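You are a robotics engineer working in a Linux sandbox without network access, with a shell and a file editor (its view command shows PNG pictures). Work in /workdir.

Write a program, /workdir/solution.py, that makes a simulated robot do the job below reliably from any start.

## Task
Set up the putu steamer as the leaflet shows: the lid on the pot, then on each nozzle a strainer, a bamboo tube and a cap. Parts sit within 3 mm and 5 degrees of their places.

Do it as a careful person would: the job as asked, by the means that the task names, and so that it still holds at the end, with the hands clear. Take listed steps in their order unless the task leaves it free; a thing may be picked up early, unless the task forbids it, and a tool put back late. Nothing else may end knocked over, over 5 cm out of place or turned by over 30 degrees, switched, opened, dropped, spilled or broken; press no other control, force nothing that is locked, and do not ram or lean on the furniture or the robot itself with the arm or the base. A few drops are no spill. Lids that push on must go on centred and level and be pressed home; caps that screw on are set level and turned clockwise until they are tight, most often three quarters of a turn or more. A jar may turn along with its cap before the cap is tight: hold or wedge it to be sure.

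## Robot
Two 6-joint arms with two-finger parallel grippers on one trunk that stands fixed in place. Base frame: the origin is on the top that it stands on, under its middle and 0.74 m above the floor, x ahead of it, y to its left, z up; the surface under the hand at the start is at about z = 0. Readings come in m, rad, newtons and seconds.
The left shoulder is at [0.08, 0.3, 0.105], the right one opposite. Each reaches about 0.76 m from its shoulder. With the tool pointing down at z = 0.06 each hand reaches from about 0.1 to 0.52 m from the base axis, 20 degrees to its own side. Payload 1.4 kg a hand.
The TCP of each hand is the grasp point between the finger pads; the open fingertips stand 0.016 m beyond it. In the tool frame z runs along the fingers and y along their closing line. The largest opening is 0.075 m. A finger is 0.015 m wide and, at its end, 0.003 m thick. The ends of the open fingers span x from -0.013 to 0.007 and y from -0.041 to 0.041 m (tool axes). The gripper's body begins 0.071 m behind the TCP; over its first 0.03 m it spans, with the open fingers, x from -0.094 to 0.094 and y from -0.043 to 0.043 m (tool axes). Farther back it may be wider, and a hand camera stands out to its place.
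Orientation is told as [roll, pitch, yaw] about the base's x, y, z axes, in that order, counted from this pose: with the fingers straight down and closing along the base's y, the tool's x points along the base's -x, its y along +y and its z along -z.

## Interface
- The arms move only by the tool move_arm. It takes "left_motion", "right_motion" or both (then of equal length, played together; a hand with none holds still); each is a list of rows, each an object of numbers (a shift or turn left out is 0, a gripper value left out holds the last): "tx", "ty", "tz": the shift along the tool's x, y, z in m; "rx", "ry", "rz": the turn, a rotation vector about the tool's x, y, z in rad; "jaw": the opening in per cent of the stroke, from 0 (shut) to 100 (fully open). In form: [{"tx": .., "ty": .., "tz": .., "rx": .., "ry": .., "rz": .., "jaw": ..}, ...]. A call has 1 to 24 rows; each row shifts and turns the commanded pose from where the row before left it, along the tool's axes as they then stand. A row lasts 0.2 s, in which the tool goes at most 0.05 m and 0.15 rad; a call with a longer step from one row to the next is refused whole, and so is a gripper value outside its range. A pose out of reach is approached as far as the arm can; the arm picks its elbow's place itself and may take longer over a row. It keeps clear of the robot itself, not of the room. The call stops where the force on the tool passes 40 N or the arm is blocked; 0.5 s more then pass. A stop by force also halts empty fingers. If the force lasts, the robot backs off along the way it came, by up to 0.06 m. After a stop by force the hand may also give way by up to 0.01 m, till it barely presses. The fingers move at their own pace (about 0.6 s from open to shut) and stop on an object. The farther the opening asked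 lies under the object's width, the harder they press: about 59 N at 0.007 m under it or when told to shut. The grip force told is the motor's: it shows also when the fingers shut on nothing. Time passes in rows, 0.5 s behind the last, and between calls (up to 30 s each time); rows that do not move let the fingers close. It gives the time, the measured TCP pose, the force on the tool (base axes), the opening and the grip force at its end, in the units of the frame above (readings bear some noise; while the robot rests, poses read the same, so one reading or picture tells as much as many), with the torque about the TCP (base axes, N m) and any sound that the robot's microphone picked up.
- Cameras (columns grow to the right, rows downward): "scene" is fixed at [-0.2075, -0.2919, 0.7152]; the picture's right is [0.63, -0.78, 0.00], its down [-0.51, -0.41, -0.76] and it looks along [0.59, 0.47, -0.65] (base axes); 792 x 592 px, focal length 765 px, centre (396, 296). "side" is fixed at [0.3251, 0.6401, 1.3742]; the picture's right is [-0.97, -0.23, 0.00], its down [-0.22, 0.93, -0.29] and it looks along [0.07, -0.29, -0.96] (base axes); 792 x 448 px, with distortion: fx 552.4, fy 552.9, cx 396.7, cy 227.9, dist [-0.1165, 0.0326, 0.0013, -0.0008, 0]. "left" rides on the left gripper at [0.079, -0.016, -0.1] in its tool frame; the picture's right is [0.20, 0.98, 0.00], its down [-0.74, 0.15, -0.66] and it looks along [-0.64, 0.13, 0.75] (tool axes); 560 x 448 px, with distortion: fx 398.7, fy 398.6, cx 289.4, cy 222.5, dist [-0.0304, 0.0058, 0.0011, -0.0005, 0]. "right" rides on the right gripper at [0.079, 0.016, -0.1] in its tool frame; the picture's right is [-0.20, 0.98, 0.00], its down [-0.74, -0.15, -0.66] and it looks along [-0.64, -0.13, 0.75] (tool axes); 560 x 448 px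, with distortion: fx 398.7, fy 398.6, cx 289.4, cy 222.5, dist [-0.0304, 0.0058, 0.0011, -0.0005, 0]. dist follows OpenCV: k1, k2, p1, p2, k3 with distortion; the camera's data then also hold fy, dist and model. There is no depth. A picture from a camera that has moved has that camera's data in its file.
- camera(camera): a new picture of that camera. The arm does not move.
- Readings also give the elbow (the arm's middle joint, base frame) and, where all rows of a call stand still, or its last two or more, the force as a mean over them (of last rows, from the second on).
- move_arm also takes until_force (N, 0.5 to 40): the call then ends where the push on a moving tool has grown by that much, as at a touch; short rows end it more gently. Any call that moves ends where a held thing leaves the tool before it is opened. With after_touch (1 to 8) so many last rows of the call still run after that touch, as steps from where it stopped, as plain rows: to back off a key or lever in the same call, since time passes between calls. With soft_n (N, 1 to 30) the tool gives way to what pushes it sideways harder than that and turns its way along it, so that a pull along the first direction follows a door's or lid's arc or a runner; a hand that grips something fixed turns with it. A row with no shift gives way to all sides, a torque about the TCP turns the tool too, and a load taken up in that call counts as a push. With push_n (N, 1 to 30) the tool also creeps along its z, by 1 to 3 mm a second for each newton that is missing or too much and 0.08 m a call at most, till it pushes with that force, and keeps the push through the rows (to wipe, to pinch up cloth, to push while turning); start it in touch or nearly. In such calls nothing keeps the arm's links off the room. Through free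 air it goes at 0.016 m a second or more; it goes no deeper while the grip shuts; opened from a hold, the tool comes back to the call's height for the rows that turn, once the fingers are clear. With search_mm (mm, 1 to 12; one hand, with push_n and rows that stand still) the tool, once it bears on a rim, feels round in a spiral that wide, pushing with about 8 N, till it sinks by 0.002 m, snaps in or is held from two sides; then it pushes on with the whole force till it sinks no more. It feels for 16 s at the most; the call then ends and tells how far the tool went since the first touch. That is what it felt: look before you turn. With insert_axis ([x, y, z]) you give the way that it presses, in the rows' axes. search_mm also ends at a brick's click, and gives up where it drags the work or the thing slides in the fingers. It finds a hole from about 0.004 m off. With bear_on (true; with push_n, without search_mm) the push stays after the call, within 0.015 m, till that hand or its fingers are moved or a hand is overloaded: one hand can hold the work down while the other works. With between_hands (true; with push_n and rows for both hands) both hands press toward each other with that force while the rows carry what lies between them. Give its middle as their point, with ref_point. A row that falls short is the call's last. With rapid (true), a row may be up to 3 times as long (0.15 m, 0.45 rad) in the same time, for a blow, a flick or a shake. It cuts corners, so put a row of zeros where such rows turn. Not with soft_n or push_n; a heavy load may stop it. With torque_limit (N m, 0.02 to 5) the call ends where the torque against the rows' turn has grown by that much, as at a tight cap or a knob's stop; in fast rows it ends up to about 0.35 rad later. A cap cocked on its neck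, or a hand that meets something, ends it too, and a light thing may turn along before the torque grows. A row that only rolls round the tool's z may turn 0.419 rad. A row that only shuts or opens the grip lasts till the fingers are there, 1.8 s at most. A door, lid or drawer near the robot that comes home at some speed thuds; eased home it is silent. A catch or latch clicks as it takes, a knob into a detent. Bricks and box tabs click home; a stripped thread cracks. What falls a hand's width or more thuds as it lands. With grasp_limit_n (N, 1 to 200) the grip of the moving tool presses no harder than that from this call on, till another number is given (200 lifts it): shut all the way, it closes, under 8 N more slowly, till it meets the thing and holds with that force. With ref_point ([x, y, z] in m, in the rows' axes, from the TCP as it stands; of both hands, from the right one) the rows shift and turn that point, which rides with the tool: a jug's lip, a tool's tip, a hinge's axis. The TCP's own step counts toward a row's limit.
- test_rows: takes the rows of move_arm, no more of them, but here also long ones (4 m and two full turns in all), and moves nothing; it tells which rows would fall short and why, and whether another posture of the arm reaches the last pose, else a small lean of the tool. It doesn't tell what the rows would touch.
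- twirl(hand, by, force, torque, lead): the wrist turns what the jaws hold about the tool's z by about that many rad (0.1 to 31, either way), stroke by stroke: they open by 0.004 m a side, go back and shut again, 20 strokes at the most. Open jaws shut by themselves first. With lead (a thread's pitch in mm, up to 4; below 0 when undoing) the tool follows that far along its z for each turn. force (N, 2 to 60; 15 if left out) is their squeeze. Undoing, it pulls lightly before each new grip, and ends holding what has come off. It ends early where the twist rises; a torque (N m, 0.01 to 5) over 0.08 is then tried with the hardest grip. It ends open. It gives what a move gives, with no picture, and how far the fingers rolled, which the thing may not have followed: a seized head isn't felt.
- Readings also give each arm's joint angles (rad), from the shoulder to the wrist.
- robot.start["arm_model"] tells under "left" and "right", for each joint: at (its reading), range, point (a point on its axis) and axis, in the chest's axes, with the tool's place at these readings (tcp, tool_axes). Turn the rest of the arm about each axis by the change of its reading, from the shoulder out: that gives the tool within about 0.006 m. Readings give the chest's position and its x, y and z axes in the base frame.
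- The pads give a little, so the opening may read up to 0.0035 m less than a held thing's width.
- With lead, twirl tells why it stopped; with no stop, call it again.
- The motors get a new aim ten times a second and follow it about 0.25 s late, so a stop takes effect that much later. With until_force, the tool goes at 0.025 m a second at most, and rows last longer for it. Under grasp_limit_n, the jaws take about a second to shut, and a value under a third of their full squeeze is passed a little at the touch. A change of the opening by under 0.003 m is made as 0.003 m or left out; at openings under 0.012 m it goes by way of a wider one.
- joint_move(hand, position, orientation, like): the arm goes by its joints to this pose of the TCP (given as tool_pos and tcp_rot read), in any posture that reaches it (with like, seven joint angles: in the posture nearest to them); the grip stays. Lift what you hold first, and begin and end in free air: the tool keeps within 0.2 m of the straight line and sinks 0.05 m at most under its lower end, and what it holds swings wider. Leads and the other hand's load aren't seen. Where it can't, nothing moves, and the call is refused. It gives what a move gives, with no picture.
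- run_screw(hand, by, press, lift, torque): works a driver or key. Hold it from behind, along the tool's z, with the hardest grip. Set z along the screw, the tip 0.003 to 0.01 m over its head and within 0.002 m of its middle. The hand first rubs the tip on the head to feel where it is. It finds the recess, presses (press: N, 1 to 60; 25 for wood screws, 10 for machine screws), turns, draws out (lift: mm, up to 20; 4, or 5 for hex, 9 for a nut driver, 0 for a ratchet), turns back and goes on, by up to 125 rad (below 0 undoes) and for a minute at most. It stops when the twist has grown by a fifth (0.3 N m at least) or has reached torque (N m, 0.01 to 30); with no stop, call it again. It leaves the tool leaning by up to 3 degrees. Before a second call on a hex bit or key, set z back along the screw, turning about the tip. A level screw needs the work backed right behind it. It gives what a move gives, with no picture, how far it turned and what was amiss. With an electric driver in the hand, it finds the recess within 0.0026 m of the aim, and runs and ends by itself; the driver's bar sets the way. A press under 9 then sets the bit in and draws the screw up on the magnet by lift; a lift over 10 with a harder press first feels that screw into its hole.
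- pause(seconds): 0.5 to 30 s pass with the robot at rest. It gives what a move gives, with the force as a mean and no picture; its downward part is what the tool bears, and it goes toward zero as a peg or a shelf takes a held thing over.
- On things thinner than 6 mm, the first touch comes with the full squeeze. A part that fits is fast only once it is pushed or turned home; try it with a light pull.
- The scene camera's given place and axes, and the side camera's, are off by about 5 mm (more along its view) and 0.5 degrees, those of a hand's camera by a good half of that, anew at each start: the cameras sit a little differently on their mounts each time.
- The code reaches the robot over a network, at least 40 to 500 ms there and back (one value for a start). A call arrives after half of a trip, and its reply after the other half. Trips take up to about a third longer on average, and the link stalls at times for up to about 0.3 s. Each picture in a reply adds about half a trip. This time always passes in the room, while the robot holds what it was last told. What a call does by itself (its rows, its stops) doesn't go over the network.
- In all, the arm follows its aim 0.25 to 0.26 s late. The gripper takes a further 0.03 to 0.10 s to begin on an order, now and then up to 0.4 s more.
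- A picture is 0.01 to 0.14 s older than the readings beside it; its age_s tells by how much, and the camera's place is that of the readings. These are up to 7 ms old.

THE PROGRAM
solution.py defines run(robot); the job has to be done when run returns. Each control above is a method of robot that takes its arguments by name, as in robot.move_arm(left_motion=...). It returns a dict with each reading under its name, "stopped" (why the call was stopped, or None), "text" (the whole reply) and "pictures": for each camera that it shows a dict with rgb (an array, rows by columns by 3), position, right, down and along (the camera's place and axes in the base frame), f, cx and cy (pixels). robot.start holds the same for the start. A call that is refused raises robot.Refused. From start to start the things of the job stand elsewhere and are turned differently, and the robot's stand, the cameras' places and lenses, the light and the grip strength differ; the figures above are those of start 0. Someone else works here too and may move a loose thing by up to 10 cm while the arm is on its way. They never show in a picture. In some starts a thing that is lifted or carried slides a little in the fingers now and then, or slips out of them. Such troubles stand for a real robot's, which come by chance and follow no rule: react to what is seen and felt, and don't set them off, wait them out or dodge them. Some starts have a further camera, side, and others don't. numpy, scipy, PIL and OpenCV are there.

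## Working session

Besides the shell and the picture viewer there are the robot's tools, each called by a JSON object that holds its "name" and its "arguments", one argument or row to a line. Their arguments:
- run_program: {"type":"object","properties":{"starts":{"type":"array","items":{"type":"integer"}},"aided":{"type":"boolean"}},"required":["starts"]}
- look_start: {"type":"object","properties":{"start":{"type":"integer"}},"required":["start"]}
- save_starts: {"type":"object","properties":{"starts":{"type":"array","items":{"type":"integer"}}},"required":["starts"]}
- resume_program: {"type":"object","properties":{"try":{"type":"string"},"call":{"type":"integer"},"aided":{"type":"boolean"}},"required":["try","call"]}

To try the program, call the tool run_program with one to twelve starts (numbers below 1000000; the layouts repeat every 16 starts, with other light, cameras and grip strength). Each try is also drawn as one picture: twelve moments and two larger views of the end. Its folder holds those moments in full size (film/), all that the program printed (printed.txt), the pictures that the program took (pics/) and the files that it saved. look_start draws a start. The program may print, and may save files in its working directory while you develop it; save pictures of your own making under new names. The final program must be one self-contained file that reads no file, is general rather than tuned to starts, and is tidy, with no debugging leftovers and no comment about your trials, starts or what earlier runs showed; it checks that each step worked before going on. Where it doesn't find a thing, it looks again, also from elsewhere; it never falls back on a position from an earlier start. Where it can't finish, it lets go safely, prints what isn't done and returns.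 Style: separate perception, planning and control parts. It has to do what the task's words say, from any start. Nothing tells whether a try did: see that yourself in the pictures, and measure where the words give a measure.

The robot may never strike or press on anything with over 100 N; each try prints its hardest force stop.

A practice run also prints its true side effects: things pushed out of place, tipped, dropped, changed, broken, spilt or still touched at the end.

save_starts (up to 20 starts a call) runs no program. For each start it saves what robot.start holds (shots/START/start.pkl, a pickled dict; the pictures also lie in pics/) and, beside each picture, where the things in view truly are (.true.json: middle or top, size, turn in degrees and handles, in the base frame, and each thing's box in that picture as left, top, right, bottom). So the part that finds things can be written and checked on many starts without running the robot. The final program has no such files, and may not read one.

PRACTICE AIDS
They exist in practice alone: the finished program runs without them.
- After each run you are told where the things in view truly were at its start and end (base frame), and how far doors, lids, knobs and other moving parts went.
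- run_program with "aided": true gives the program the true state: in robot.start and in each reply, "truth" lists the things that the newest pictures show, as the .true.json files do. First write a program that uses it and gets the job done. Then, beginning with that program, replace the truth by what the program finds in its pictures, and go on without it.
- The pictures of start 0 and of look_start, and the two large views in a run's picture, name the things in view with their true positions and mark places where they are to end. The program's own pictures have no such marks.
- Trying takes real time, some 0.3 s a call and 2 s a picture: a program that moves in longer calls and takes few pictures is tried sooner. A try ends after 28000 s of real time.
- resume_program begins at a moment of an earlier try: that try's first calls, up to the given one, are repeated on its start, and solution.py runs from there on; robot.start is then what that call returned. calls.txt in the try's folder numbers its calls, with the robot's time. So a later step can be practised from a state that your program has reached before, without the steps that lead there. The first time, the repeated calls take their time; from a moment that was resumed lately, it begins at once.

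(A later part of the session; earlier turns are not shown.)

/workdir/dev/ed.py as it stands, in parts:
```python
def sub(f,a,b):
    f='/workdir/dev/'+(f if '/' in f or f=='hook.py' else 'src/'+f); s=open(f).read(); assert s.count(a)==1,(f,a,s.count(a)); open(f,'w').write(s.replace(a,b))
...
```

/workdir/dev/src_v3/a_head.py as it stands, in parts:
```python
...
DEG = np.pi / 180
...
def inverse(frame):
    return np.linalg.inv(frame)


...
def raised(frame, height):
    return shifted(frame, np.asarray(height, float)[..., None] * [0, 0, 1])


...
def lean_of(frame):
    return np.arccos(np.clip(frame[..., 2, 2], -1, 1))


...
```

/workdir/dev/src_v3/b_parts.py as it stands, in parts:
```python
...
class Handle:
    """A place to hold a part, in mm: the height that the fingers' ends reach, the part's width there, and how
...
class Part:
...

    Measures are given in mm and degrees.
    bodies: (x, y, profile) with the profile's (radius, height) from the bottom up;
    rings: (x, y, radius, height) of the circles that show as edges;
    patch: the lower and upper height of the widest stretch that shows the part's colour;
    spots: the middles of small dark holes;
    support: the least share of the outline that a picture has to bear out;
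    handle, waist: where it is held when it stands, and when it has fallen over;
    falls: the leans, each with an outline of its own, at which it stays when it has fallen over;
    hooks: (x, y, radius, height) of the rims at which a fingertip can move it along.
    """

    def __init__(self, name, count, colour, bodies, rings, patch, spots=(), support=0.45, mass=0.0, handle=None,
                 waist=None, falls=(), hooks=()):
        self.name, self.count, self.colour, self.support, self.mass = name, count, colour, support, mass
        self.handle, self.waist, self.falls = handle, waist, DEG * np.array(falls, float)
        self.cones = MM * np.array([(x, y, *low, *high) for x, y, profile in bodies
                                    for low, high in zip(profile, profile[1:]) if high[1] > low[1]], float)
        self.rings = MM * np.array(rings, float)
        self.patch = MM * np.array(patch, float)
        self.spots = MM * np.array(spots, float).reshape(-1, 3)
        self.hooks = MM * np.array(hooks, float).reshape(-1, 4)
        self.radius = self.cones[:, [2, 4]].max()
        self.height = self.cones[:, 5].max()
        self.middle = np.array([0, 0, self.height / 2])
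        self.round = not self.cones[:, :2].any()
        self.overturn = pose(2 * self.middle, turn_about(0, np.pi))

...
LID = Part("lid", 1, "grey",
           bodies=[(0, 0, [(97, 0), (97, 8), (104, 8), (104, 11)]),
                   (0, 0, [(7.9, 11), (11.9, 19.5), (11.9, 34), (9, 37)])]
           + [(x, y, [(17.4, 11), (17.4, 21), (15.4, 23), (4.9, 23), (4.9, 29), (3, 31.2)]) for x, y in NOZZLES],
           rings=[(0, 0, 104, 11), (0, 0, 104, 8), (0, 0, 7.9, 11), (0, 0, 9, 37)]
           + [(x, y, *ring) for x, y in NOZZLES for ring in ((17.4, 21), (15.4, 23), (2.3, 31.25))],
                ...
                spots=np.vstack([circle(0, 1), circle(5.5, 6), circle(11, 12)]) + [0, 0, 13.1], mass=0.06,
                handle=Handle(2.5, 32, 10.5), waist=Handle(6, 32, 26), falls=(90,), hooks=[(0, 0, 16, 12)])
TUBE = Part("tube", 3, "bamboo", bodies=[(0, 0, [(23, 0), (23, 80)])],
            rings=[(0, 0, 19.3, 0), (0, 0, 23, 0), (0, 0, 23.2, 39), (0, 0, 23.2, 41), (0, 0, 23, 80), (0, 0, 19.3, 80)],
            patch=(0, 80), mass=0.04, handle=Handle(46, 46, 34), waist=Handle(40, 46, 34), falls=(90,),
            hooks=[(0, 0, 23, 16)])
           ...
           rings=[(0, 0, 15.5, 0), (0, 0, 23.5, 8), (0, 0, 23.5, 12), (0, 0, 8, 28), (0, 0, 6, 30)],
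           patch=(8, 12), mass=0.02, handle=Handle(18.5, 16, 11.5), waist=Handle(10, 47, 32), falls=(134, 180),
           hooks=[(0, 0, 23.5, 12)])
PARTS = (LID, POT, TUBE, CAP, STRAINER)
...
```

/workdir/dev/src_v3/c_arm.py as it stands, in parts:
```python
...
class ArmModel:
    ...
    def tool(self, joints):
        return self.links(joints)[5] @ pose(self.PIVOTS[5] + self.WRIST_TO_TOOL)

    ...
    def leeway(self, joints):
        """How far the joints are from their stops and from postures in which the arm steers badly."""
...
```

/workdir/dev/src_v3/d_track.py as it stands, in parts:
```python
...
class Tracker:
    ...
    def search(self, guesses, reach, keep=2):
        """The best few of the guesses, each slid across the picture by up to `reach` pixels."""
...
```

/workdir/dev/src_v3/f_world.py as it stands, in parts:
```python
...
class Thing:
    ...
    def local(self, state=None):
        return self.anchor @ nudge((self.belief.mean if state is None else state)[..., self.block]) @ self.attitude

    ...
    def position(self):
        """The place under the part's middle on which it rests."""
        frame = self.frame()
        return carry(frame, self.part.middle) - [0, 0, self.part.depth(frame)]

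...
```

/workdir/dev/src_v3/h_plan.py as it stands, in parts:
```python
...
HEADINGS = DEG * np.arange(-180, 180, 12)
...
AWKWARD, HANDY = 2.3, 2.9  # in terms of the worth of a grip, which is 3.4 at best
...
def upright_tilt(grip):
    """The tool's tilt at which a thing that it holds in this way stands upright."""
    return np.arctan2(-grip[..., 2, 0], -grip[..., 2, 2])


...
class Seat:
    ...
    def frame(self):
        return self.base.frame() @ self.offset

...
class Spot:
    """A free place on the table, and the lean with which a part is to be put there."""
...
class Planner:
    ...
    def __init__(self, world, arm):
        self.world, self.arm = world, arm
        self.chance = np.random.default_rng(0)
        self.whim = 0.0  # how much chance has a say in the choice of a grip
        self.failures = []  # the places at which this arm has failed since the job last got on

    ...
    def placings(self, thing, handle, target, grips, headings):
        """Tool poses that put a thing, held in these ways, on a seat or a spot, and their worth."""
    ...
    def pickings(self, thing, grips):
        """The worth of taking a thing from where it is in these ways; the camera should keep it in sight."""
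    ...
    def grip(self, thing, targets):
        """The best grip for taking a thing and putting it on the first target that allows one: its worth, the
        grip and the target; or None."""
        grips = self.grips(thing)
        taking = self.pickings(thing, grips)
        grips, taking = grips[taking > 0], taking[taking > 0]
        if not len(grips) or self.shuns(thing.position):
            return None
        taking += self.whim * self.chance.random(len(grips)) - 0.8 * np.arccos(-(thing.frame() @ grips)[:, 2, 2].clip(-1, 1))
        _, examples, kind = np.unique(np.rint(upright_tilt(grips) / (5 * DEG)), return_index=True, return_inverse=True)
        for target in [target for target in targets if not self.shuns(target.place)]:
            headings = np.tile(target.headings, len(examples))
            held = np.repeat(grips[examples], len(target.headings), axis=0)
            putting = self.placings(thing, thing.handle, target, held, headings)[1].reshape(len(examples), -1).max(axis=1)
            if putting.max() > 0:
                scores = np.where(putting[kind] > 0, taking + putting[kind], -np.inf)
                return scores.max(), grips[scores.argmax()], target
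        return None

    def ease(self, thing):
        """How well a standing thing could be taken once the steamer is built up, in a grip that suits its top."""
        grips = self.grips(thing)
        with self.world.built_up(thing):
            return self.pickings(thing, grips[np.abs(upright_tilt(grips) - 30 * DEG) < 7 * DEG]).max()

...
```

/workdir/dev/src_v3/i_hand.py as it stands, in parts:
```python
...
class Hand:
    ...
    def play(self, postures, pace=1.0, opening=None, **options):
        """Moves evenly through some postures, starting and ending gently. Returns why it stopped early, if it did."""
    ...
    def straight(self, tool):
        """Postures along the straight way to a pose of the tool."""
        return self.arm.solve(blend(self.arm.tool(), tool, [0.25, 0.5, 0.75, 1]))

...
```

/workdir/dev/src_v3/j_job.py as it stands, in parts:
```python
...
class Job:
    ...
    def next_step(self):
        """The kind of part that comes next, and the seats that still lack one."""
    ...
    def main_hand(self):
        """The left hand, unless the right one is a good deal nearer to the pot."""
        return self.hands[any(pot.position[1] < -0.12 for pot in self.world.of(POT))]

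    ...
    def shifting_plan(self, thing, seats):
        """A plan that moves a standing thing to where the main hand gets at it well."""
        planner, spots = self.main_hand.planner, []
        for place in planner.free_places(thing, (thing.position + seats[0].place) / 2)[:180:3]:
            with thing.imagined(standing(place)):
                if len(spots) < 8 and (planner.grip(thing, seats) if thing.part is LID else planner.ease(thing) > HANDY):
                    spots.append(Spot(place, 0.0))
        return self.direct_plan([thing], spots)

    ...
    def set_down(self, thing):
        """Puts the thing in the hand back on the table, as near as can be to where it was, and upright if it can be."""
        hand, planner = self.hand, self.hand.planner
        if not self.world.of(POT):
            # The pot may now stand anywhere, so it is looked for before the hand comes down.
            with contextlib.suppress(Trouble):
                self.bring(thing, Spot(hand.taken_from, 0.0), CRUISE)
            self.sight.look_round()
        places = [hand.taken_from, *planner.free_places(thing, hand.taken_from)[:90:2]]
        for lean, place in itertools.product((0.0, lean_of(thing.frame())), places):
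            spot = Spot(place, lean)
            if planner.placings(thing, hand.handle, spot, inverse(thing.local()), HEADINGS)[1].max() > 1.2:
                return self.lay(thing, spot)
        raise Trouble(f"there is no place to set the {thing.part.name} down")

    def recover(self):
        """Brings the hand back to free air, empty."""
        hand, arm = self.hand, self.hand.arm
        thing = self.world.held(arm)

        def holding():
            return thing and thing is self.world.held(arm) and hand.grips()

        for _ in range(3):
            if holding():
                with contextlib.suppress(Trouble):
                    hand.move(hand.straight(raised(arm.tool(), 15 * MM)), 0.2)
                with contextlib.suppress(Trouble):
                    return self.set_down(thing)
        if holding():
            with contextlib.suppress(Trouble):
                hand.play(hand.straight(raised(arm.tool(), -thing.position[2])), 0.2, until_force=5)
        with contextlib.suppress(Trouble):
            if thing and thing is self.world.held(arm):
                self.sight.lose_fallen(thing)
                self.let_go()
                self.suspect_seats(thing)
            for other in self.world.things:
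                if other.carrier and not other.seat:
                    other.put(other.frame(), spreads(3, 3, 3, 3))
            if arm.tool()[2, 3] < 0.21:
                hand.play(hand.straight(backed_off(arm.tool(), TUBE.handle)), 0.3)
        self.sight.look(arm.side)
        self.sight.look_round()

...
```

```bash
cd /workdir; sed -n 290,420p runs/016_start65/log.txt | cut -c1-210
```

```text
    c235 416s l m4 at[774.4 184.4 44.0] t-0 err[0.3 -0.1 2.2] F[0 0 0] gap0.0 
    c236 417s l m4 at[774.0 184.4 40.1] t-0 err[-0.1 0.0 -1.7] F[7 -1 -1] gap0.0 
    c237 420s l m10 at[775.7 183.5 19.3] t-0 err[1.8 -1.3 6.9] F[-2 1 2] gap0.0 
    c238 424s l m17 at[736.4 195.5 20.3] t-1 err[4.7 -4.7 7.9] F[4 -2 1] gap0.0 
    c239 426s l m8 at[729.7 198.4 40.6] t-0 err[-2.2 -2.3 -10.9] F[0 -0 -0] gap0.0 
  #96 scene c240 0.4s lid:0.90[4 1 -0] tub:0.87[7 1 -0] tub:0.83[7 -1 0] tub:0.87[7 -2 0] cap:0.89[5 -2 -0] cap:0.78[6 -2 -0] cap:0.79[5 -1 -1] str:0.90[5 1 -0]
  #97 side c241 0.3s lid:0.96[4 1 -0] tub:0.66[7 1 -0] tub:0.79[7 -1 0] tub:0.73[7 -2 0] cap:0.56[5 -2 -0] cap:0.60[7 -2 -0]
    c242 432s l m15 at[666.5 217.4 84.1] t33 err[-0.0 -0.2 -3.4] F[-0 -0 -0] gap74.7 
    c243 435s l m15 at[575.7 214.1 150.8] t31 err[-0.6 -1.5 -2.7] F[0 -0 0] gap74.7 
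  #98 left c244 0.3s NEW:str[0.71 0.20 0.00][5 6 -0]
  #99 scene c245 0.2s lid:0.90[4 1 -0] tub:0.80[7 1 -0] tub:0.84[7 -1 0] tub:0.84[7 -2 0] cap:0.90[5 -3 -0] cap:0.81[6 -2 -0] cap:0.83[5 -1 -1] str:0.85[5 1 -0]
  #100 side c246 0.3s tub:0.67[7 1 -0] tub:0.80[7 -1 0] tub:0.75[7 -2 1] cap:0.58[5 -3 -0] cap:0.71[6 -2 -0] str:0.94[5 5 -0]
fill strainer (cpu 72)
  #101 scene c247 0.3s lid:0.90[4 1 -0] tub:0.78[7 1 -0] tub:0.84[7 -2 0] tub:0.85[7 -2 1] cap:0.90[5 -3 -0] cap:0.82[6 -2 -0] cap:0.80[5 -1 -1] str:0.88[5 1 -0]
  #102 side c248 0.2s tub:0.66[7 1 0] tub:0.77[7 -2 0] tub:0.74[7 -2 1] cap:0.54[5 -3 -0] cap:0.70[6 -2 -0] str:0.94[5 5 -0]
take strainer[0.713 0.197 0.000] (cpu 73)
    c249 439s l m1 at[575.0 213.4 155.5] t31 err[-1.0 -1.2 2.2] F[-1 0 -1] gap55.9 
    c250 442s l m10 at[689.8 203.7 54.1] t50 err[-0.6 0.9 5.2] F[0 0 1] gap55.9 
  #103 left c251 0.2s str:0.98[5 5 -0]
    c252 444s l m5 at[689.4 202.5 52.5] t50 err[-0.3 1.4 3.7] F[1 1 0] gap55.9 
    c253 446s l m7 at[702.2 199.3 24.8] t50 err[-1.4 1.4 3.3] F[-2 0 2] gap55.9 
  #104 left c254 0.1s str:0.80[4 5 -0]
    c255 448s l m4 at[703.1 199.3 25.0] t50 err[-0.1 0.9 6.6] F[0 -0 0] gap55.9 
    c256 450s l m4 at[703.5 199.1 19.2] t50 err[0.4 0.7 0.8] F[-0 0 -1] gap55.9 
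    c257 451s l m1 at[703.8 199.2 17.1] t50 err[0.7 0.8 -1.4] F[2 -1 1] gap31.1 
    c258 454s l m8 at[703.9 199.3 33.0] t50 err[0.4 0.4 -8.7] F[0 -0 -1] gap31.1 
  #105 left c259 0.1s str*:0.74[3 5 1]t1
put strainer[0.712 0.198 0.016] seat1 (cpu 74)
    c260 459s l m22 at[586.2 171.5 228.2] t67 err[2.7 1.0 3.6] F[1 -0 1] gap31.1 
    c261 464s l m22 at[339.3 196.3 134.5] t51 err[3.1 0.1 4.5] F[0 -0 -1] gap31.1 
  #106 left c262 0.3s lid:0.87x21[4 1 -0] tub:0.72[7 1 -0] str:0.83[5 1 -0] str:0.90[3 2 0] str*:0.65[1 0 0]
      miss [2.1 -0.2 27.5] lean 0.9
    c263 467s l m6 at[337.0 196.2 123.0] t52 err[0.5 -0.4 3.6] F[-0 -1 1] gap31.1 
    c264 468s l m4 at[337.2 196.0 120.9] t52 err[0.7 -0.6 1.5] F[1 -1 0] gap31.1 
    c265 470s l m4 at[336.9 197.0 120.3] t52 err[0.4 0.3 0.9] F[0 -1 0] gap31.1 
    c266 471s l m4 at[336.7 197.0 119.3] t51 err[0.2 0.3 -0.2] F[0 -1 0] gap31.1 
  #107 left c267 0.2s lid:0.86[4 1 -0] tub:0.84[7 1 -0] str:0.74[3 2 0] str*:0.70[1 1 1]t1
      miss [-0.8 -1.0 12.2] lean 1.4
    c268 473s l m5 at[335.8 197.0 118.5] t50 err[-1.1 0.0 -0.9] F[-0 1 -1] gap31.1 
    c269 475s l m4 at[336.6 196.6 118.0] t50 err[-0.3 -0.4 -1.4] F[-1 0 -0] gap31.1 
  #108 left c270 0.3s lid:0.84[4 1 -0] tub:0.86[7 1 -0] str:0.76[3 2 0] str*:0.66[2 1 1]
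      miss [1.3 0.1 10.6] lean 0.3
    c271 477s l m4 at[335.4 196.9 117.7] t50 err[-0.1 0.0 -1.7] F[0 1 -1] gap31.1 
    c272 478s l m4 at[335.7 196.9 119.0] t50 err[0.2 0.0 -0.5] F[-1 1 -1] gap31.1 
  #109 left c273 0.3s lid:0.86[4 1 -0] tub:0.82[7 1 -0] str:0.75[3 2 0] str*:0.66[2 0 1]t1
      miss [0.4 -0.3 11.4] lean 0.2
    c274 481s l m8 at[337.3 196.1 114.6] t51 err[2.2 -0.8 9.9] F[-2 2 4] gap31.1 
  #110 left c275 0.3s lid:0.87[3 1 -0] tub:0.83[7 1 -0] str:0.72[2 2 0] str*:MISSED0.71x44[-10 2 2]t4 str*:0.71[-10 2 2]t4
      miss [-11.7 1.1 8.0] lean 8.7
    c276 485s l m16 at[351.1 193.4 110.9] t58 err[4.0 -1.6 7.3] F[-0 -1 2] gap31.1 
    c277 489s l m16 at[353.3 193.5 110.7] t61 err[3.7 -1.1 6.8] F[-1 0 2] gap31.1 
  #111 left c278 0.4s lid:0.81[3 1 -0] str:HIDDEN0.64 str:0.52[2 2 0] str*:0.52x28[-8 1 3]t9
      miss [7.7 -4.3 7.6] lean 2.5
    c279 492s l m7 at[353.0 193.9 119.2] t60 err[0.2 0.5 -1.7] F[0 -1 -1] gap31.1 
    c280 493s l m5 at[347.7 196.6 114.1] t58 err[0.4 -0.1 -1.2] F[0 0 -1] gap31.1 
    c281 495s l m4 at[347.4 196.7 114.3] t58 err[0.1 -0.0 -1.0] F[0 0 -1] gap31.1 
  #112 left c282 0.6s lid:0.76[3 1 -0] tub:HIDDEN0.84 str:HIDDEN0.69 str:0.68x23[2 2 0] str*:MISSED0.45[-5 -7 -8]t12 str*:0.64[-5 -7 -8]t12
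      miss [4.9 -7.6 -0.1] lean 0.5
    c283 497s l m5 at[345.1 202.8 124.7] t58 err[0.5 -0.8 -1.5] F[0 -1 -1] gap31.1 
    c284 498s l m4 at[345.1 204.2 125.5] t58 err[0.5 0.6 -0.8] F[0 -1 -0] gap31.1 
  #113 left c285 0.7s lid:0.81[3 1 -0] tub:HIDDEN0.80 str:0.69[2 2 0] str*:MISSED0.47[13 -1 -3]t13 str*:0.52x17[13 -1 -3]t13
      miss [20.3 4.0 16.0] lean 3.3
    c286 501s l m6 at[326.9 199.2 123.1] t60 err[1.3 0.7 2.3] F[0 0 0] gap31.1 
    c287 503s l m4 at[326.3 199.4 122.4] t60 err[0.7 1.0 1.6] F[-0 1 -1] gap31.1 
    c288 504s l m4 at[325.6 197.8 120.6] t60 err[-0.1 -0.6 -0.1] F[1 0 0] gap31.1 
  #114 left c289 0.4s lid:0.80[3 1 -0] tub:0.83[7 1 -0] str:0.64x22[4 2 -0] str:0.55[2 2 0] str*:0.72[15 -4 -2]t10
      miss [3.7 -3.1 12.8] lean 1.9
    c290 506s l m5 at[324.2 200.7 120.1] t60 err[-0.2 -0.2 0.1] F[-0 -1 -0] gap31.1 
  #115 left c291 0.4s lid:0.78[3 1 -0] tub:0.77[7 1 -0] str:0.65[4 2 -0] str:0.51x21[2 2 0] str*:0.57[17 -6 -2]t10
      miss [4.0 -3.7 11.8] lean 2.5
    c292 509s l m8 at[326.3 200.1 114.5] t61 err[4.3 -2.6 9.0] F[0 -0 2] gap31.1 
  #116 left c293 0.3s lid:0.78[3 1 -0] tub:HIDDEN0.71 str:0.62[4 2 -0] str:0.54[2 2 0] str*:0.53x16[19 -4 -1]t9
      miss [9.3 -0.4 8.5] lean 2.7
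    c294 514s l m20 at[319.1 198.6 114.5] t63 err[5.4 -3.3 10.6] F[-0 -0 1] gap31.1 
  #117 left c295 0.2s lid:0.79[3 1 -0] tub:0.78[7 1 -0] str:0.66[4 2 -0] str:0.57[2 2 0] str*:0.59[18 -4 -1]t7
      miss [0.6 -3.9 8.3] lean 2.6
    c296 517s l m8 at[318.3 197.0 123.5] t63 err[-0.4 -0.8 -1.1] F[0 0 -0] gap31.1 
    c297 519s l m5 at[316.6 201.0 119.0] t60 err[-0.5 -0.8 -0.6] F[-1 -0 -1] gap31.1 
  #118 left c298 0.4s lid:0.76[3 1 -0] tub:0.74x28[7 1 -0] str:0.65[4 2 -0] str:0.68[1 2 0] str*:0.72[17 -6 -2]t9
      miss [-3.2 -3.5 11.2] lean 1.5
    c299 521s l m5 at[316.7 202.6 118.2] t60 err[-0.8 -0.5 -1.7] F[1 0 0] gap31.1 
    c300 522s l m4 at[317.5 202.9 119.7] t60 err[-0.1 -0.2 -0.3] F[-1 -0 -1] gap31.1 
  #119 left c301 0.4s lid:0.77[3 1 -0] tub:0.78[7 1 -0] str:0.66[4 2 -0] str:0.51[1 2 0] str*:0.68[17 -6 -2]t10
      miss [-2.6 -0.6 11.7] lean 2.3
    c302 525s l m5 at[317.4 202.6 119.3] t60 err[-0.4 0.1 -1.0] F[-0 0 -0] gap31.1 
  #120 left c303 0.3s lid:0.77[3 1 -0] tub:0.79[7 1 -0] str:0.64[4 2 -0] str:0.67x31[1 2 0] str*:0.68[19 -3 -3]t10
      miss [-0.4 1.6 11.4] lean 1.6
    c304 527s l m5 at[315.6 199.8 119.3] t60 err[-0.0 -0.7 -1.1] F[0 -0 -0] gap31.1 
    c305 528s l m4 at[315.7 200.6 119.7] t60 err[0.1 0.1 -0.7] F[1 -1 -2] gap31.1 
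  #121 left c306 0.3s lid:0.76[3 1 -0] tub:0.77[7 1 -0] str:0.65[4 2 -0] str:0.58[1 2 0] str*:0.58x17[18 -3 -2]t11
      miss [-3.7 -0.3 12.2] lean 3.6
    c307 531s l m10 at[320.8 200.5 114.6] t62 err[3.4 -0.8 9.9] F[0 -2 3] gap31.1 
  #122 left c308 0.2s lid:0.78[3 1 -0] tub:0.81[7 1 -0] str:0.73[4 2 -0] str:0.54[1 2 0] str*:0.55[16 -3 -2]t8
      miss [0.1 -0.3 8.2] lean 2.9
    c309 537s l m21 at[325.8 199.7 114.3] t62 err[4.9 -1.8 9.8] F[0 0 0] gap31.1 
  #123 left c310 0.2s lid:0.79[3 1 -0] tub:0.77[7 1 -0] str:0.71x17[4 2 -0] str:0.57[1 2 0] str*:0.53x39[12 -4 2]t8
      miss [1.0 -2.9 11.5] lean 3.4
    c311 539s l m7 at[326.1 199.5 124.8] t62 err[0.4 0.2 0.4] F[-0 -0 0] gap31.1 
TROUBLE the strainer doesn't go into its seat
recover (cpu 81)
    c312 541s l m6 at[325.4 199.8 139.2] t62 err[-0.7 0.2 -0.6] F[-0 -1 -1] gap31.1 
set_down strainer[0.344 0.192 0.125] (cpu 81)
TROUBLE there is no place to set the strainer down
    c313 545s l m6 at[324.7 199.9 155.1] t62 err[-0.7 0.1 0.9] F[-1 0 -2] gap31.1 
set_down strainer[0.343 0.192 0.141] (cpu 83)
TROUBLE there is no place to set the strainer down
    c314 548s l m6 at[324.3 199.9 171.6] t62 err[-0.4 0.0 1.5] F[-1 0 -2] gap31.1 
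set_down strainer[0.343 0.192 0.158] (cpu 84)
TROUBLE there is no place to set the strainer down
TROUBLE a pose is out of the left arm's reach
    c315 552s l m1 at[324.8 199.7 172.4] t62 err[-1.7 0.4 -1.8] F[0 0 0] gap44.0 
suspect_seats strainer[0.343 0.192 0.159] (cpu 87)
    c316 555s l m11 at[294.7 213.4 223.8] t62 err[-0.5 0.1 -2.6] F[0 0 -1] gap44.0 
  #124 left c317 0.3s
  #125 scene c318 1.4s tub:0.86[7 1 -0] tub:0.83[8 -1 0] tub:0.89[7 -2 1] cap:0.86[5 -2 -0] cap:0.79[6 -1 -0] cap:GONE0.22 str:0.91[4 2 -0] NEW:cap[0.18 0.18 0.00][5 -4 0] NEW:str[0.19 0.22 0.00][6 -2 -0] DEL:c
  #126 side c319 0.9s lid:0.88x18[4 1 -0] tub:0.64[7 1 -0] tub:0.82[7 -1 0] tub:0.75[7 -2 1] cap:0.61[6 -1 -0] str:0.73[4 2 -0] str:0.75[1 2 0] str:GONE0.65 DEL:str[0.34 0.19 0.09]
    c320 563s l m17 at[134.8 131.8 148.3] t6 err[0.8 -0.1 0.5] F[1 2 -1] gap74.7 
  #127 left c321 1.8s lid:0.75[4 1 -0] tub:0.88[7 1 -0] tub:0.88[8 -1 0] tub:0.94[7 -2 0] cap:0.87[6 -1 -0] NEW:cap[0.18 0.18 -0.00][5 -1 -0] NEW:str[0.19 0.22 0.00][4 -1 -0] DEL:cap[0.18 0.18 0.00] DEL:str[0.1
fill strainer (cpu 93)
  #128 scene c322 0.4s lid:0.82[4 1 -0] tub:0.82[8 -1 0] tub:0.86[7 -2 0] cap:0.99[5 -2 -0] cap:0.90[5 -1 -0] str:0.88[5 2 -0] str:0.87x38[2 2 0]
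  #129 side c323 0.3s lid:0.81[4 1 -0] tub:0.64[7 1 -0] tub:0.79[8 -1 0] tub:0.67[7 -2 0] cap:0.57[7 -1 -0] cap:0.52[5 -1 -0] str:0.74[5 2 -0] str:0.71[2 2 0]
take strainer[0.190 0.221 0.000] (cpu 95)
    c324 569s l m1 at[135.7 130.8 148.5] t6 err[1.6 -0.1 0.7] F[-0 -0 -1] gap55.9 
    c325 574s l m22 at[190.8 229.8 52.0] t15 err[0.2 -0.1 1.6] F[0 -1 1] gap55.9 
  #130 left c326 0.3s tub:0.96[8 -1 0] tub:0.96[7 -2 0] cap:0.86x17[6 -1 -0] cap:0.87[5 -1 -0] str:0.90s19[4 -1 -0]
    c327 576s l m4 at[190.3 229.8 51.5] t15 err[0.0 0.4 1.0] F[0 -1 -0] gap55.9 
    c328 578s l m7 at[190.9 225.0 25.5] t15 err[0.9 -0.4 2.1] F[0 1 1] gap55.9 
  #131 left c329 0.3s tub:0.99[8 -1 0] tub:0.99[7 -2 0] cap:0.84[6 -1 -0] cap:0.80[5 -1 -0] str:0.85s19[3 -1 -0]
    c330 580s l m4 at[190.3 224.6 22.2] t15 err[0.5 -0.8 2.1] F[-0 2 0] gap55.9 
    c331 582s l m4 at[190.1 225.2 20.9] t15 err[0.3 -0.1 0.7] F[-0 -0 1] gap55.9 
    c332 584s l m1 at[189.9 224.5 21.1] t15 err[0.1 -0.7 0.9] F[0 0 1] gap31.1 
```

```bash
cd /workdir; cat dev/src/d_track.py; cat dev/t9.py; cat dev/t10.py; cat dev/ed.py
```

```text
# ======================================================================================================
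# Perception: pictures, and fitting a model to one
# ======================================================================================================

def reported_pose(data):
    return pose(data["position"], Rotation.from_matrix(np.c_[data["right"], data["down"], data["along"]]).as_matrix())


class Picture:
    """One camera picture, with the camera's lens and its pose as reported."""

    def __init__(self, data):
        self.rgb = np.asarray(data["rgb"], np.float32)
        self.height, self.width = self.rgb.shape[:2]
        self.reported = reported_pose(data)
        self.focal = np.array([data["f"], data.get("fy") or data["f"]], float)
        self.centre = np.array([data["cx"], data["cy"]], float)
        self.distortion = np.zeros(5) if data.get("dist") is None else np.asarray(data["dist"], float)
        self.smooth = cv2.GaussianBlur(self.rgb, (0, 0), 0.8)
        self.slopes = colour_slopes(self.smooth)
        self.grain = max(float(np.percentile(np.sqrt(self.slopes[..., 2]), 35)), 0.4)
        self.directions = cv2.GaussianBlur(edge_directions(self.slopes, 5 * self.grain), (0, 0), 1.0)

    def project(self, points):
        """Pixels of points in the camera's frame; points that are far out of view get negative ones."""
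        depth = np.maximum(points[..., 2], 1e-3)
        x, y = points[..., 0] / depth, points[..., 1] / depth
        k1, k2, p1, p2, k3 = self.distortion
        r2 = np.minimum(x * x + y * y, 2.0)
        gain = 1 + r2 * (k1 + r2 * (k2 + r2 * k3))
        bent = np.stack([x * gain + 2 * p1 * x * y + p2 * (r2 + 2 * x * x),
                         y * gain + 2 * p2 * x * y + p1 * (r2 + 2 * y * y)], axis=-1)
        return np.where(r2[..., None] < 2.0, bent * self.focal + self.centre, -1000.0)

    def contains(self, pixels, border=2):
        return ((pixels >= border) & (pixels < [self.width - 1 - border, self.height - 1 - border])).all(axis=-1)

    def flow(self, frame, points):
        """How the pixels of a part's points change with a step of the part: points by 2 by 6."""
        seen = carry(frame, points)
        pixels = self.project(seen)
        lens = np.stack([self.project(seen + 1e-5 * axis) - pixels for axis in np.eye(3)], axis=-1) / 1e-5
        motion = np.concatenate([-skew(points), np.broadcast_to(np.eye(3), (len(points), 3, 3))], axis=2)
        return pixels, lens @ frame[:3, :3] @ motion


def sample(image, pixels):
    """An image's values at a two-dimensional array of pixels."""
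    pixels = np.asarray(pixels, np.float32)
    return cv2.remap(image, pixels[..., 0], pixels[..., 1], cv2.INTER_LINEAR, borderMode=cv2.BORDER_CONSTANT)


def colour_slopes(image):
    """Per pixel, the squared colour gradient: its two double-angle parts and its size."""
    gx, gy = (cv2.Sobel(image, cv2.CV_32F, *order, scale=1 / 8) for order in ((1, 0), (0, 1)))
    xx, yy, xy = (gx * gx).sum(axis=2), (gy * gy).sum(axis=2), (gx * gy).sum(axis=2)
    return np.dstack([xx - yy, 2 * xy, xx + yy])


def edge_directions(slopes, level):
    """Double-angle vectors across the edges, of length 1 where an edge is well above the level."""
    return slopes[..., :2] / (slopes[..., 2:] + np.float32(level ** 2))


def doubled(normals):
    return np.stack([normals[..., 0] ** 2 - normals[..., 1] ** 2, 2 * normals[..., 0] * normals[..., 1]], axis=-1)


class Fit:
    """A model's pose in a camera's frame, what the picture tells of it, and how well it bears it out."""

    def __init__(self, frame, information=np.zeros((6, 6)), support=0.0, count=0, spots=0):
        self.frame, self.information = frame, information
        self.support, self.count, self.spots = support, count, spots

    @property
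    def merit(self):
        return self.support * self.count / (self.count + 30) + 0.02 * self.spots


class Tracker:
    """Fits a model's outline to the edges in one picture. `hidden` tells which points in the camera's
    frame other things cover."""

    def __init__(self, picture, model, hidden):
        self.picture, self.model, self.hidden = picture, model, hidden

    def outline(self, frame, spacing):
        """The pixels of the outline's points in view, their normals, and their flow with a step of the model."""
        distance = np.linalg.norm(carry(frame, self.model.middle))
        points, tangents = self.model.outline(inverse(frame)[:3, 3], spacing * distance / self.picture.focal[0])
        pixels, flow = self.picture.flow(frame, points)
        along = unit(np.einsum("nij,nj->ni", flow[:, :, 3:], tangents))
        seen = self.picture.contains(pixels) & ~self.hidden(carry(frame, points))
        return pixels[seen], np.c_[along[:, 1], -along[:, 0]][seen], flow[seen]

    def guesses(self, expected, doubt):
        """Poses that span the ways in which the outline may be deformed, and how far it may have slid."""
        _, normals, flow = self.outline(expected, 6)
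        if len(normals) < 8:
            return [], 0
        root = np.linalg.cholesky(doubt)
        motion = np.einsum("ni,nij->nj", normals, flow) @ root
        slide = np.linalg.lstsq(normals, motion, rcond=0.05)[0]
        _, sizes, modes = np.linalg.svd((motion - normals @ slide) / np.sqrt(len(normals)), full_matrices=False)
        for pitch in 1.5 * 1.4 ** np.arange(30):
            counts = np.rint(2.2 * sizes / pitch).astype(int)
            if np.prod(2 * counts + 1) <= 100:
                break
        grid = np.array(list(itertools.product(*[np.arange(-n, n + 1) * 2.2 / max(n, 1) for n in counts])))
        grid = grid[np.linalg.norm(grid, axis=1) < 3.2]
        return expected @ nudge(grid @ modes @ root.T), np.clip(3 * np.linalg.norm(slide, 2), 3, 60)

    def search(self, guesses, reach, keep=2):
        """The best few of the guesses, each slid across the picture by up to `reach` pixels."""
        reach = int(reach)
        field = np.pad(self.picture.directions, ((reach, reach), (reach, reach), (0, 0)))
        size = 2 * reach + 1
        found = []
        for frame in guesses:
            pixels, normals, _ = self.outline(frame, 6)
            if len(pixels) < 8:
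                continue
            total = np.zeros((size, size), np.float32)
            for (u, v), direction in zip(np.rint(pixels).astype(int), doubled(normals).astype(np.float32)):
                total += field[v:v + size, u:u + size] @ direction
            row, column = np.unravel_index(total.argmax(), total.shape)
            middle = carry(frame, self.model.middle)
            slid = middle + np.r_[(np.array([column, row]) - reach) / self.picture.focal * middle[2], 0]
            found.append((total.max() / (len(pixels) + 15), pose(rotation=aligning(middle, slid)) @ frame))
        return [frame for _, frame in sorted(found, key=lambda entry: -entry[0])[:keep]]

    def edges(self, pixels, normals, width):
        """Along each normal, the offsets and strengths (0 to 1) of the edges that run with the outline."""
        offsets = np.arange(-width, width + 0.1, 0.5)
        slopes = sample(self.picture.slopes, pixels[:, None] + offsets[:, None] * normals[:, None])
        size = np.sqrt(np.maximum(np.einsum("nsk,nk->ns", slopes[..., :2], doubled(normals)), 0))
        before, here, after = size[:, :-2], size[:, 1:-1], size[:, 2:]
        peak = (here >= before) & (here > after)
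        places = offsets[1:-1] + 0.25 * (before - after) / np.minimum(before - 2 * here + after, -1e-6)
        return np.where(peak, places, 0), peak * here ** 3 / (here ** 3 + (3.5 * self.picture.grain) ** 3)

    def refine(self, frame, expected, doubt, spots=None, rounds=((6, 2.0), (4, 1.2), (3, 0.7))):
        """Pulls the outline onto the edges; `doubt` is the covariance of a step from the expected pose."""
        prior = np.linalg.inv(doubt)
        for width, blur in rounds:
            pixels, normals, flow = self.outline(frame, 3)
            if len(pixels) < 12:
                return Fit(frame)
            motion = np.einsum("ni,nij->nj", normals, flow)
            places, strengths = self.edges(pixels, normals, width)
            held_matrix, held_pull = prior, -prior @ step_between(expected, frame)
            if spots is not None:
                centres, flow = self.picture.flow(frame, spots[0])
                flow, miss = flow.reshape(-1, 6) / 0.3, (spots[1] - centres).ravel() / 0.3
                blind = across(flow[:, 2])
                held_matrix, held_pull = held_matrix + flow.T @ blind @ flow, held_pull + flow.T @ blind @ miss
            step = np.zeros(6)
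            for spread in blur * np.array([1.4, 1.2, 1, 0.9, 0.8, 0.7]):
                likely = strengths * np.exp(-0.5 * ((places - (motion @ step)[:, None]) / spread) ** 2)
                share = likely / (likely.sum(axis=1, keepdims=True) + 0.15)
                weight = (strengths * share).sum(axis=1) / (spread + 0.3) ** 2
                target = (share * places).sum(axis=1) / (share.sum(axis=1) + 1e-9)
                matrix = motion.T @ (weight[:, None] * motion) + held_matrix
                step = np.linalg.solve(matrix, motion.T @ (weight * target) + held_pull)
            frame = frame @ nudge(step)
        close = np.abs(places - (motion @ step)[:, None]) < 0.9
        support = float((strengths * close).max(axis=1).mean())
        return Fit(frame, matrix - prior, support, len(pixels), 0 if spots is None else len(spots[0]))

    def match_spots(self, frame):
        """The model slid onto its pattern of dark holes: the pose and the pairs of points and pixels, or None."""
        picture, spots = self.picture, self.model.spots
        middle = carry(frame, spots[0])
        radius = self.model.radius * picture.focal[0] / middle[2]
        centre = picture.project(middle)
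        if radius < 20 or not picture.contains(centre) or inverse(frame)[2, 3] < spots[0, 2]:
            return None
        blobs = dark_blobs(picture.rgb[..., 0], centre, 1.3 * radius, 0.035 * radius)
        if len(blobs) < 9:
            return None
        best = (0, None)
        shifts = blobs[np.linalg.norm(blobs - centre, axis=1) < 0.3 * radius] - centre
        for yaw, shift in itertools.product(np.arange(0, 60, 4) * DEG, shifts):
            turned = frame @ standing([0, 0, 0], yaw)
            gaps = cdist(picture.project(carry(turned, spots)) + shift, blobs)
            score = np.exp(-0.5 * (gaps.min(axis=1) / (0.045 * radius)) ** 2).sum()
            if score > best[0]:
                best = (score, turned, gaps.argmin(axis=1), gaps.min(axis=1) < 0.09 * radius)
        if best[0] < 7:
            return None
        _, turned, partner, good = best
        damping = np.diag(1 / np.square([0.1, 0.1, 1, 0.02, 0.02, 0.02]))
        for limit in (0.06 * radius, 0.035 * radius, 0.7):
            pixels, flow = picture.flow(turned, spots[good])
            flow = flow.reshape(-1, 6)
            miss = (blobs[partner[good]] - pixels).ravel()
            turned = turned @ nudge(np.linalg.solve(flow.T @ flow + 0.1 * damping, flow.T @ miss))
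            gaps = cdist(picture.project(carry(turned, spots)), blobs)
            partner, good = gaps.argmin(axis=1), gaps.min(axis=1) < limit
            if good.sum() < 10:
                return None
        back = standing([0, 0, 0], step_between(frame, turned)[2])
        return turned @ inverse(back), (carry(back, spots[good]), blobs[partner[good]])

    def fit(self, expected, doubt):
        """The best fit near an expected pose; `doubt` is the covariance of a step from that pose."""
        best = Fit(expected)
        loose = 9 * doubt + np.diag(np.square([2 * DEG] * 3 + [2 * MM] * 3))
        for frame in self.search(*self.guesses(expected, doubt)):
            fit = self.refine(frame, expected, loose)
            matched = self.match_spots(fit.frame) if len(self.model.spots) else None
            if matched:
                fit = self.refine(matched[0], expected, loose, matched[1], rounds=((3, 1.0), (3, 0.7)))
            if fit.merit > best.merit:
                best = fit
        return best


def across(direction):
    """The matrix that takes a direction's share out of vectors."""
    return np.eye(len(direction)) - np.outer(unit(direction), unit(direction))


def dark_blobs(channel, centre, reach, size):
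    """The middles of small dark blobs around a pixel."""
    left, top = np.maximum(np.rint(centre - reach).astype(int), 0)
    patch = np.log(channel[top:int(centre[1] + reach) + 1, left:int(centre[0] + reach) + 1] + 10)
    smooth = cv2.GaussianBlur(patch, (0, 0), max(0.7 * size, 0.7))
    kernel = cv2.getStructuringElement(cv2.MORPH_ELLIPSE, (2 * int(2.5 * size) + 3,) * 2)
    depth = cv2.morphologyEx(smooth, cv2.MORPH_BLACKHAT, kernel)
    peaks = (depth >= cv2.dilate(depth, np.ones((5, 5), np.uint8))) & (depth > 0.07)
    half = int(1.8 * size + 1.5)
    across, down = np.meshgrid(*[np.arange(-half, half + 1)] * 2)
    blobs = []
    for row, column in np.argwhere(peaks[half:-half, half:-half]) + half:
        window = depth[row - half:row + half + 1, column - half:column + half + 1] - 0.45 * depth[row, column]
        labels = cv2.connectedComponents((window > 0).astype(np.uint8), connectivity=4)[1]
        weight = window * (labels == labels[half, half])
        blobs.append([left + column + (weight * across).sum() / weight.sum(),
                      top + row + (weight * down).sum() / weight.sum()])
    return np.array(blobs).reshape(-1, 2)
from t6 import *
class Rb:
    def __init__(s,n): s.start=pickle.load(open(f'/workdir/shots/{n}/start.pkl','rb'))
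def truthjob(s):
    j=Job(Rb(s)); w=j.world
    for t in truth(s):
        p=NAME.get(t['name'])
        if p is None: w.leaflet=standing([*t['centre'][:2],0],t['yaw']*DEG); continue
        th=Thing(p,w.belief,standing([*t['centre'][:2],0],(t['yaw']+90)*DEG),spreads(.1,2,1,.3)); th.confirmed=True; w.things.append(th); w.footprints.append(th.position)
    for a in w.arms.values(): w.belief.mean[a.sag]=-a.SAG; a.joints=a.parked=REST.copy()
    j.sight.look_round=lambda:None
    return j
if __name__=='__main__':
  for s in map(int,sys.argv[1:]):
    j=truthjob(s); out=[]; t0=time.time()
    def carry_out(plan):
        j.hand=plan.hand; th=plan.thing
        tools,worth=plan.hand.planner.placings(th,th.handle,plan.target,plan.grip,plan.target.headings)
        out.append(f'{plan.hand.arm.side[0]}{th.part.name[:3]}{desc(plan.grip)}'+('' if isinstance(plan.target,Seat) else f'>{plan.target.place[:2].round(2)}'))
        th.put(tools[worth.argmax()]@inverse(plan.grip),spreads(1,1,1,1))
        if isinstance(plan.target,Seat): j.assign(th,plan.target); j.fix(th,plan.target)
    def rake(th):
        hand=j.hand
        way=hand.planner.raking(th); d=way[2][:3,3]-way[1][:3,3]; z=way[1][:3,2]
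        out.append(f'RAKE{hand.arm.side[0]}{th.part.name[:3]}{th.position[:2].round(3)} tilt{np.degrees(np.arccos(-z[2])):.0f} lee{hand.arm.model.leeway(hand.arm.solve(way)).min():.2f}')
        th.put(shifted(th.frame(),d*.85),spreads(.1,1,1,.1))
    j.carry_out=carry_out; j.switch_to=lambda h:setattr(j,'hand',h); j.rake=rake
    try:
        for _ in range(16):
            p,seats=j.next_step()
            if not p: break
            j.fill(p,seats)
    except Trouble as e: out.append('TROUBLE '+str(e))
    print(s,*out,f'{time.time()-t0:.1f}s')
from t9 import *
def jobat(run,n):
    d=loadlook(run,n); s=int(run.split('.')[1])
    j=Job.__new__(Job); j.robot=Rb(s%16); j.world=w=d['world']; j.sight=Sight(j.robot,w); j.sight.__dict__.update({k:v for k,v in d.get('sight',{}).items() if k!='world'})
    j.hands=[Hand(j.robot,w,a) for a in w.arms.values()]; j.hand=j.hands[0]; j.sight.look_round=lambda:None
    return j
def why(pl,q,opening):
    c,r=pl.arm.outline(q[None],opening); out=[]
    for key,shape,frame,m in pl.obstacles():
        g=(shape.distance(carry(frame,c))-r)[0]; out.append((g.min()-m,getattr(getattr(key,'part',None),'name',type(key).__name__),g.argmin()))
    return [(round(a*1e3),b,int(c)) for a,b,c in sorted(out,key=lambda e:e[0])[:3]]
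if __name__=='__main__':
    j=jobat('012.10',127); p,seats=j.next_step(); th=j.world.loose(p)[0]
    for h in j.hands:
        r=h.planner.grip(th,seats)
        if not r: print('none'); continue
        sc,g,_=r; T=backed_off(th.frame()@g,th.handle); q=h.arm.solve(T); op=wide_opening(th.handle)
        print(h.arm.side,sc,desc(g),np.degrees(bearing(T[:3,2])),q,h.arm.model.leeway(q),why(h.planner,q,op))
        for dz in (.01,.03,.06,.1,.15): q2=h.arm.solve(raised(T,dz)); print('   ',dz,h.arm.model.leeway(q2).round(2),why(h.planner,q2,op) if not np.isnan(q2).any() else '')
        t=time.time()
        try: print(h.planner.route(q,op))
        except Trouble as e: print(e)
        print(time.time()-t)
def sub(f,a,b):
    f='/workdir/dev/'+(f if '/' in f or f=='hook.py' else 'src/'+f); s=open(f).read(); assert s.count(a)==1,(f,a,s.count(a)); open(f,'w').write(s.replace(a,b))
def span(f,a,z,b):
    f='/workdir/dev/'+(f if '/' in f or f=='hook.py' else 'src/'+f); s=open(f).read(); assert s.count(a)==1,(f,a,s.count(a)); i=s.index(a); j=s.index(z,i+1) if z else len(s); open(f,'w').write(s[:i]+b+s[j:])
```

```bash
cd /workdir/dev; cat > tilts.py <<'E'
import glob,re,collections,sys
rows=[]
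for d in sorted(glob.glob('/workdir/runs/0*')):
    if int(d.split('/')[-1][:3])<int(sys.argv[1]): continue
    try: L=open(d+'/log.txt').read().split('\n')
    except: continue
    i=0
    while i<len(L):
        if L[i].startswith('put '):
            part=L[i].split()[1].split('[')[0]; j=i+1; tilt=None; nm=0; last=None; low=[]
            while j<len(L) and L[j].startswith(' '):
                m=re.search(r'\] t(-?\d+) err',L[j])
                if m: last=int(m.group(1))
                if 'miss [' in L[j]:
                    nm+=1
                    if tilt is None: tilt=last
                    h=float(L[j].split(']')[0].split()[-1]); low.append(h)
                j+=1
            dep={'tube':25}.get(part,8)
            rows.append((part,tilt,nm,sum(h<dep+1.5 for h in low),L[j].split()[0] if j<len(L) and L[j] else '',d.split('/')[-1]))
        i+=1
for part in ('lid','strainer','tube','cap'):
    print(part)
    c=collections.defaultdict(list)
    for r in rows:
        if r[0]==part and r[1] is not None: c[5*round(r[1]/5)].append(r)
    for t in sorted(c): print('  ',t,len(c[t]),'multi:',[(r[3],r[4][:3],r[5]) for r in c[t] if r[3]>1 or r[4]!='release'])
E
python tilts.py 8
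```

```text
lid
   20 4 multi: [(2, 'rel', '010_start13'), (2, 'rel', '010_start8')]
   25 5 multi: [(3, 'rel', '010_start11'), (2, 'rel', '011_start5'), (5, 'TRO', '014_start21')]
   30 2 multi: [(2, 'rel', '012_start8')]
   35 2 multi: []
   40 5 multi: [(2, 'rel', '010_start2'), (2, 'rel', '011_start9')]
   45 4 multi: [(3, 'rel', '012_start1')]
   50 1 multi: []
   55 4 multi: [(4, 'rel', '011_start10'), (4, 'rel', '012_start10'), (3, 'rel', '016_start74')]
strainer
   -20 2 multi: []
   0 2 multi: []
   5 8 multi: [(0, 'TRO', '013_start20'), (0, 'TRO', '013_start20'), (0, 'TRO', '013_start20'), (0, 'TRO', '013_start20'), (0, 'TRO', '013_start20')]
   10 34 multi: [(0, 'TRO', '013_start20'), (0, 'TRO', '013_start20'), (0, 'TRO', '013_start20'), (0, 'TRO', '013_start20'), (0, 'TRO', '013_start20'), (0, 'TRO', '013_start20'), (0, 'TRO', '013_start20'), (0, 'TRO', '013_start20'), (0, 'TRO', '013_start20'), (0, 'TRO', '013_start20'), (0, 'TRO', '013_start20'), (0, 'TRO', '013_start20'), (0, 'TRO', '013_start20'), (0, 'TRO', '013_start20'), (0, 'TRO', '013_start20'), (0, 'TRO', '013_start20'), (0, 'TRO', '013_start20'), (0, 'TRO', '013_start20'), (0, 'TRO', '013_start20'), (0, 'TRO', '013_start20'), (0, 'TRO', '013_start20'), (0, 'TRO', '013_start20')]
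   15 31 multi: [(0, 'TRO', '013_start20'), (0, 'TRO', '013_start20'), (0, 'TRO', '013_start20')]
   20 4 multi: []
   25 6 multi: []
   30 3 multi: []
   35 5 multi: [(2, 'rel', '011_start10'), (2, 'rel', '012_start10')]
   40 2 multi: [(3, 'rel', '012_start1'), (2, 'rel', '016_start65')]
   45 4 multi: [(3, 'rel', '012_start1')]
   50 1 multi: [(6, 'TRO', '016_start65')]
tube
   15 1 multi: []
   20 11 multi: []
   25 41 multi: []
   30 9 multi: []
   40 1 multi: []
   50 1 multi: []
cap
   -10 1 multi: [(2, 'rel', '011_start5')]
   15 1 multi: []
   20 1 multi: []
   25 19 multi: []
   30 26 multi: []
   35 9 multi: []
   50 2 multi: []
```

```bash
cd /workdir/dev; cat > e1.py <<'E'
from ed import *
sub('b_parts.py','''    falls: the leans,''','''    steepest: the tool's greatest tilt at which its camera still sees well how the part lies in the fingers;
    falls: the leans,''')
sub('b_parts.py','''                 waist=None, falls=(), hooks=()):''','''                 waist=None, steepest=90, falls=(), hooks=()):''')
sub('b_parts.py','''        self.handle, self.waist, self.falls = handle, waist, DEG * np.array(falls, float)
''','''        self.handle, self.waist = handle, waist
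        self.steepest, self.falls = DEG * steepest, DEG * np.array(falls, float)
''')
sub('b_parts.py','''waist=Handle(6, 32, 26), falls=(90,), hooks=[(0, 0, 16, 12)])''','''waist=Handle(6, 32, 26), steepest=32, falls=(90,),
                hooks=[(0, 0, 16, 12)])''')
sub('b_parts.py','''waist=Handle(40, 46, 34), falls=(90,),''','''waist=Handle(40, 46, 34), steepest=42, falls=(90,),''')
sub('b_parts.py','''waist=Handle(10, 47, 32), falls=(134, 180),
           hooks''','''waist=Handle(10, 47, 32), steepest=42,
           falls=(134, 180), hooks''')
sub('h_plan.py','''        grips = self.grips(thing)
        taking = self.pickings(thing, grips)
''','''        grips = self.grips(thing)
        if any(isinstance(target, Seat) for target in targets) and not self.whim:
            grips = grips[upright_tilt(grips) < thing.part.steepest]
        taking = self.pickings(thing, grips)
''')
sub('h_plan.py','''  # how much chance has a say in the choice of a grip''','''  # how far the choice of a grip may stray from the best, after setbacks''')
sub('j_job.py','''        planner, spots = self.main_hand.planner, []
''','''        planner, spots, due = self.main_hand.planner, [], thing.part is self.next_step()[0]
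''')
sub('j_job.py','''                if len(spots) < 8 and (planner.grip(thing, seats) if thing.part is LID else planner.ease(thing) > HANDY):
''','''                if (len(spots) < 8 and (thing.part is LID or planner.ease(thing) > HANDY)
                        and (not due or planner.grip(thing, seats))):
''')
sub('j_job.py','''        for lean, place in itertools.product((0.0, lean_of(thing.frame())), places):
            spot = Spot(place, lean)
            if planner.placings(thing, hand.handle, spot, inverse(thing.local()), HEADINGS)[1].max() > 1.2:
''','''        leans = [0.0, lean_of(thing.frame()), *DEG * np.arange(10, 100, 10)]
        for least, lean, place in itertools.product((1.2, 0), leans, places):
            spot = Spot(place, lean)
            if planner.placings(thing, hand.handle, spot, inverse(thing.local()), HEADINGS)[1].max() > least:
''')
sub('j_job.py','''                hand.play(hand.straight(raised(arm.tool(), -thing.position[2])), 0.2, until_force=5)
''','''                way = hand.straight(raised(arm.tool(), -thing.position[2]))
                hand.play([arm.joints, *way[arm.model.leeway(way) > 0]], 0.2, until_force=5)
''')
E
python e1.py; ./build.sh; (python t9.py 0 1 2 3 4 5 6 7 > t9a.txt 2>&1 & python t9.py 8 9 10 11 12 13 14 15 > t9b.txt 2>&1; wait); cat t9a.txt t9b.txt
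```

```text
0 llidt25 lstrt15 lstrt15 lstrt10 ltubt25 ltubt25 ltubt25 lcapt30 lcapt30 lcapt25 13.4s
1 RAKEllid[ 0.729 -0.06 ] tilt54 lee0.50 rlidt55 lstrt30 lstrt35>[ 0.48 -0.1 ] lstrt30 RAKElstr[0.758 0.181] tilt54 lee0.32 lstrt50>[ 0.45 -0.13] lstrt30 ltubt25 ltubt25 ltubt25 lcapt30 lcapt30 lcapt25 28.7s
2 llidt40 lstrt15 lstrt30 lstrt5 ltubt25 ltubt25 ltubt25 lcapt30 lcapt35 lcapt25 12.3s
3 llidt45 lstrt20 lstrt40>[0.51 0.54] lstrt20 lstrt40>[0.58 0.54] lstrt30 ltubt30 ltubt25 ltubt25 lcapt30 lcapt30 lcapt25 27.0s
4 llidt35 lstrt10 lstrt10 lstrt15 ltubt25 ltubt25 ltubt25 lcapt30 lcapt30 lcapt30 14.6s
5 llidt30 lstrt15 lstrt15 lstrt5 lcapt-0>[0.19 0.16] ltubt25 ltubt25 ltubt25 lcapt30 lcapt30 lcapt30 16.8s
6 llidt45 lstrt15 lstrt10 lstrt25 lcapt-0>[0.19 0.22] ltubt25 ltubt25 ltubt25 lcapt25 lcapt25 lcapt30 14.9s
7 llidt45 lstrt15 lstrt10 lstrt20 ltubt25 ltubt25 ltubt25 lcapt30 lcapt30 lcapt30 11.2s
8 llidt35 lstrt15 lstrt15 lstrt-0 ltubt25 ltubt25 ltubt25 lcapt30 lcapt30 lcapt30 13.4s
9 llidt35 lstrt15 lstrt15 lstrt45>[0.38 0.48] lstrt15 ltubt25 ltubt30 ltubt25 lcapt30 lcapt30 lcapt30 17.9s
10 llidt55 lstrt25 lstrt25 lstrt45>[0.26 0.19] lstrt15 lcapt40>[ 0.29 -0.16] ltubt30 ltubt35 ltubt25 lcapt35 lcapt35 lcapt30 25.0s
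11 llidt25 lstrt15 lstrt15 lstrt5 ltubt25 ltubt25 ltubt25 lcapt30 lcapt30 lcapt30 13.3s
12 llidt30 lstrt15 lstrt20 lstrt25 ltubt15 ltubt25 ltubt25 lcapt30 lcapt25 lcapt25 12.5s
13 llidt20 lstrt15 lstrt25 lstrt10 ltubt25 ltubt25 ltubt20 lcapt30 lcapt30 lcapt25 14.3s
14 llidt50 lstrt15 lstrt15 lstrt25 ltubt25 ltubt25 ltubt30 lcapt30 lcapt30 lcapt30 10.8s
15 llidt40 lstrt15 lstrt10 lstrt10 ltubt25 ltubt25 ltubt25 lcapt30 lcapt30 lcapt20 16.3s
```

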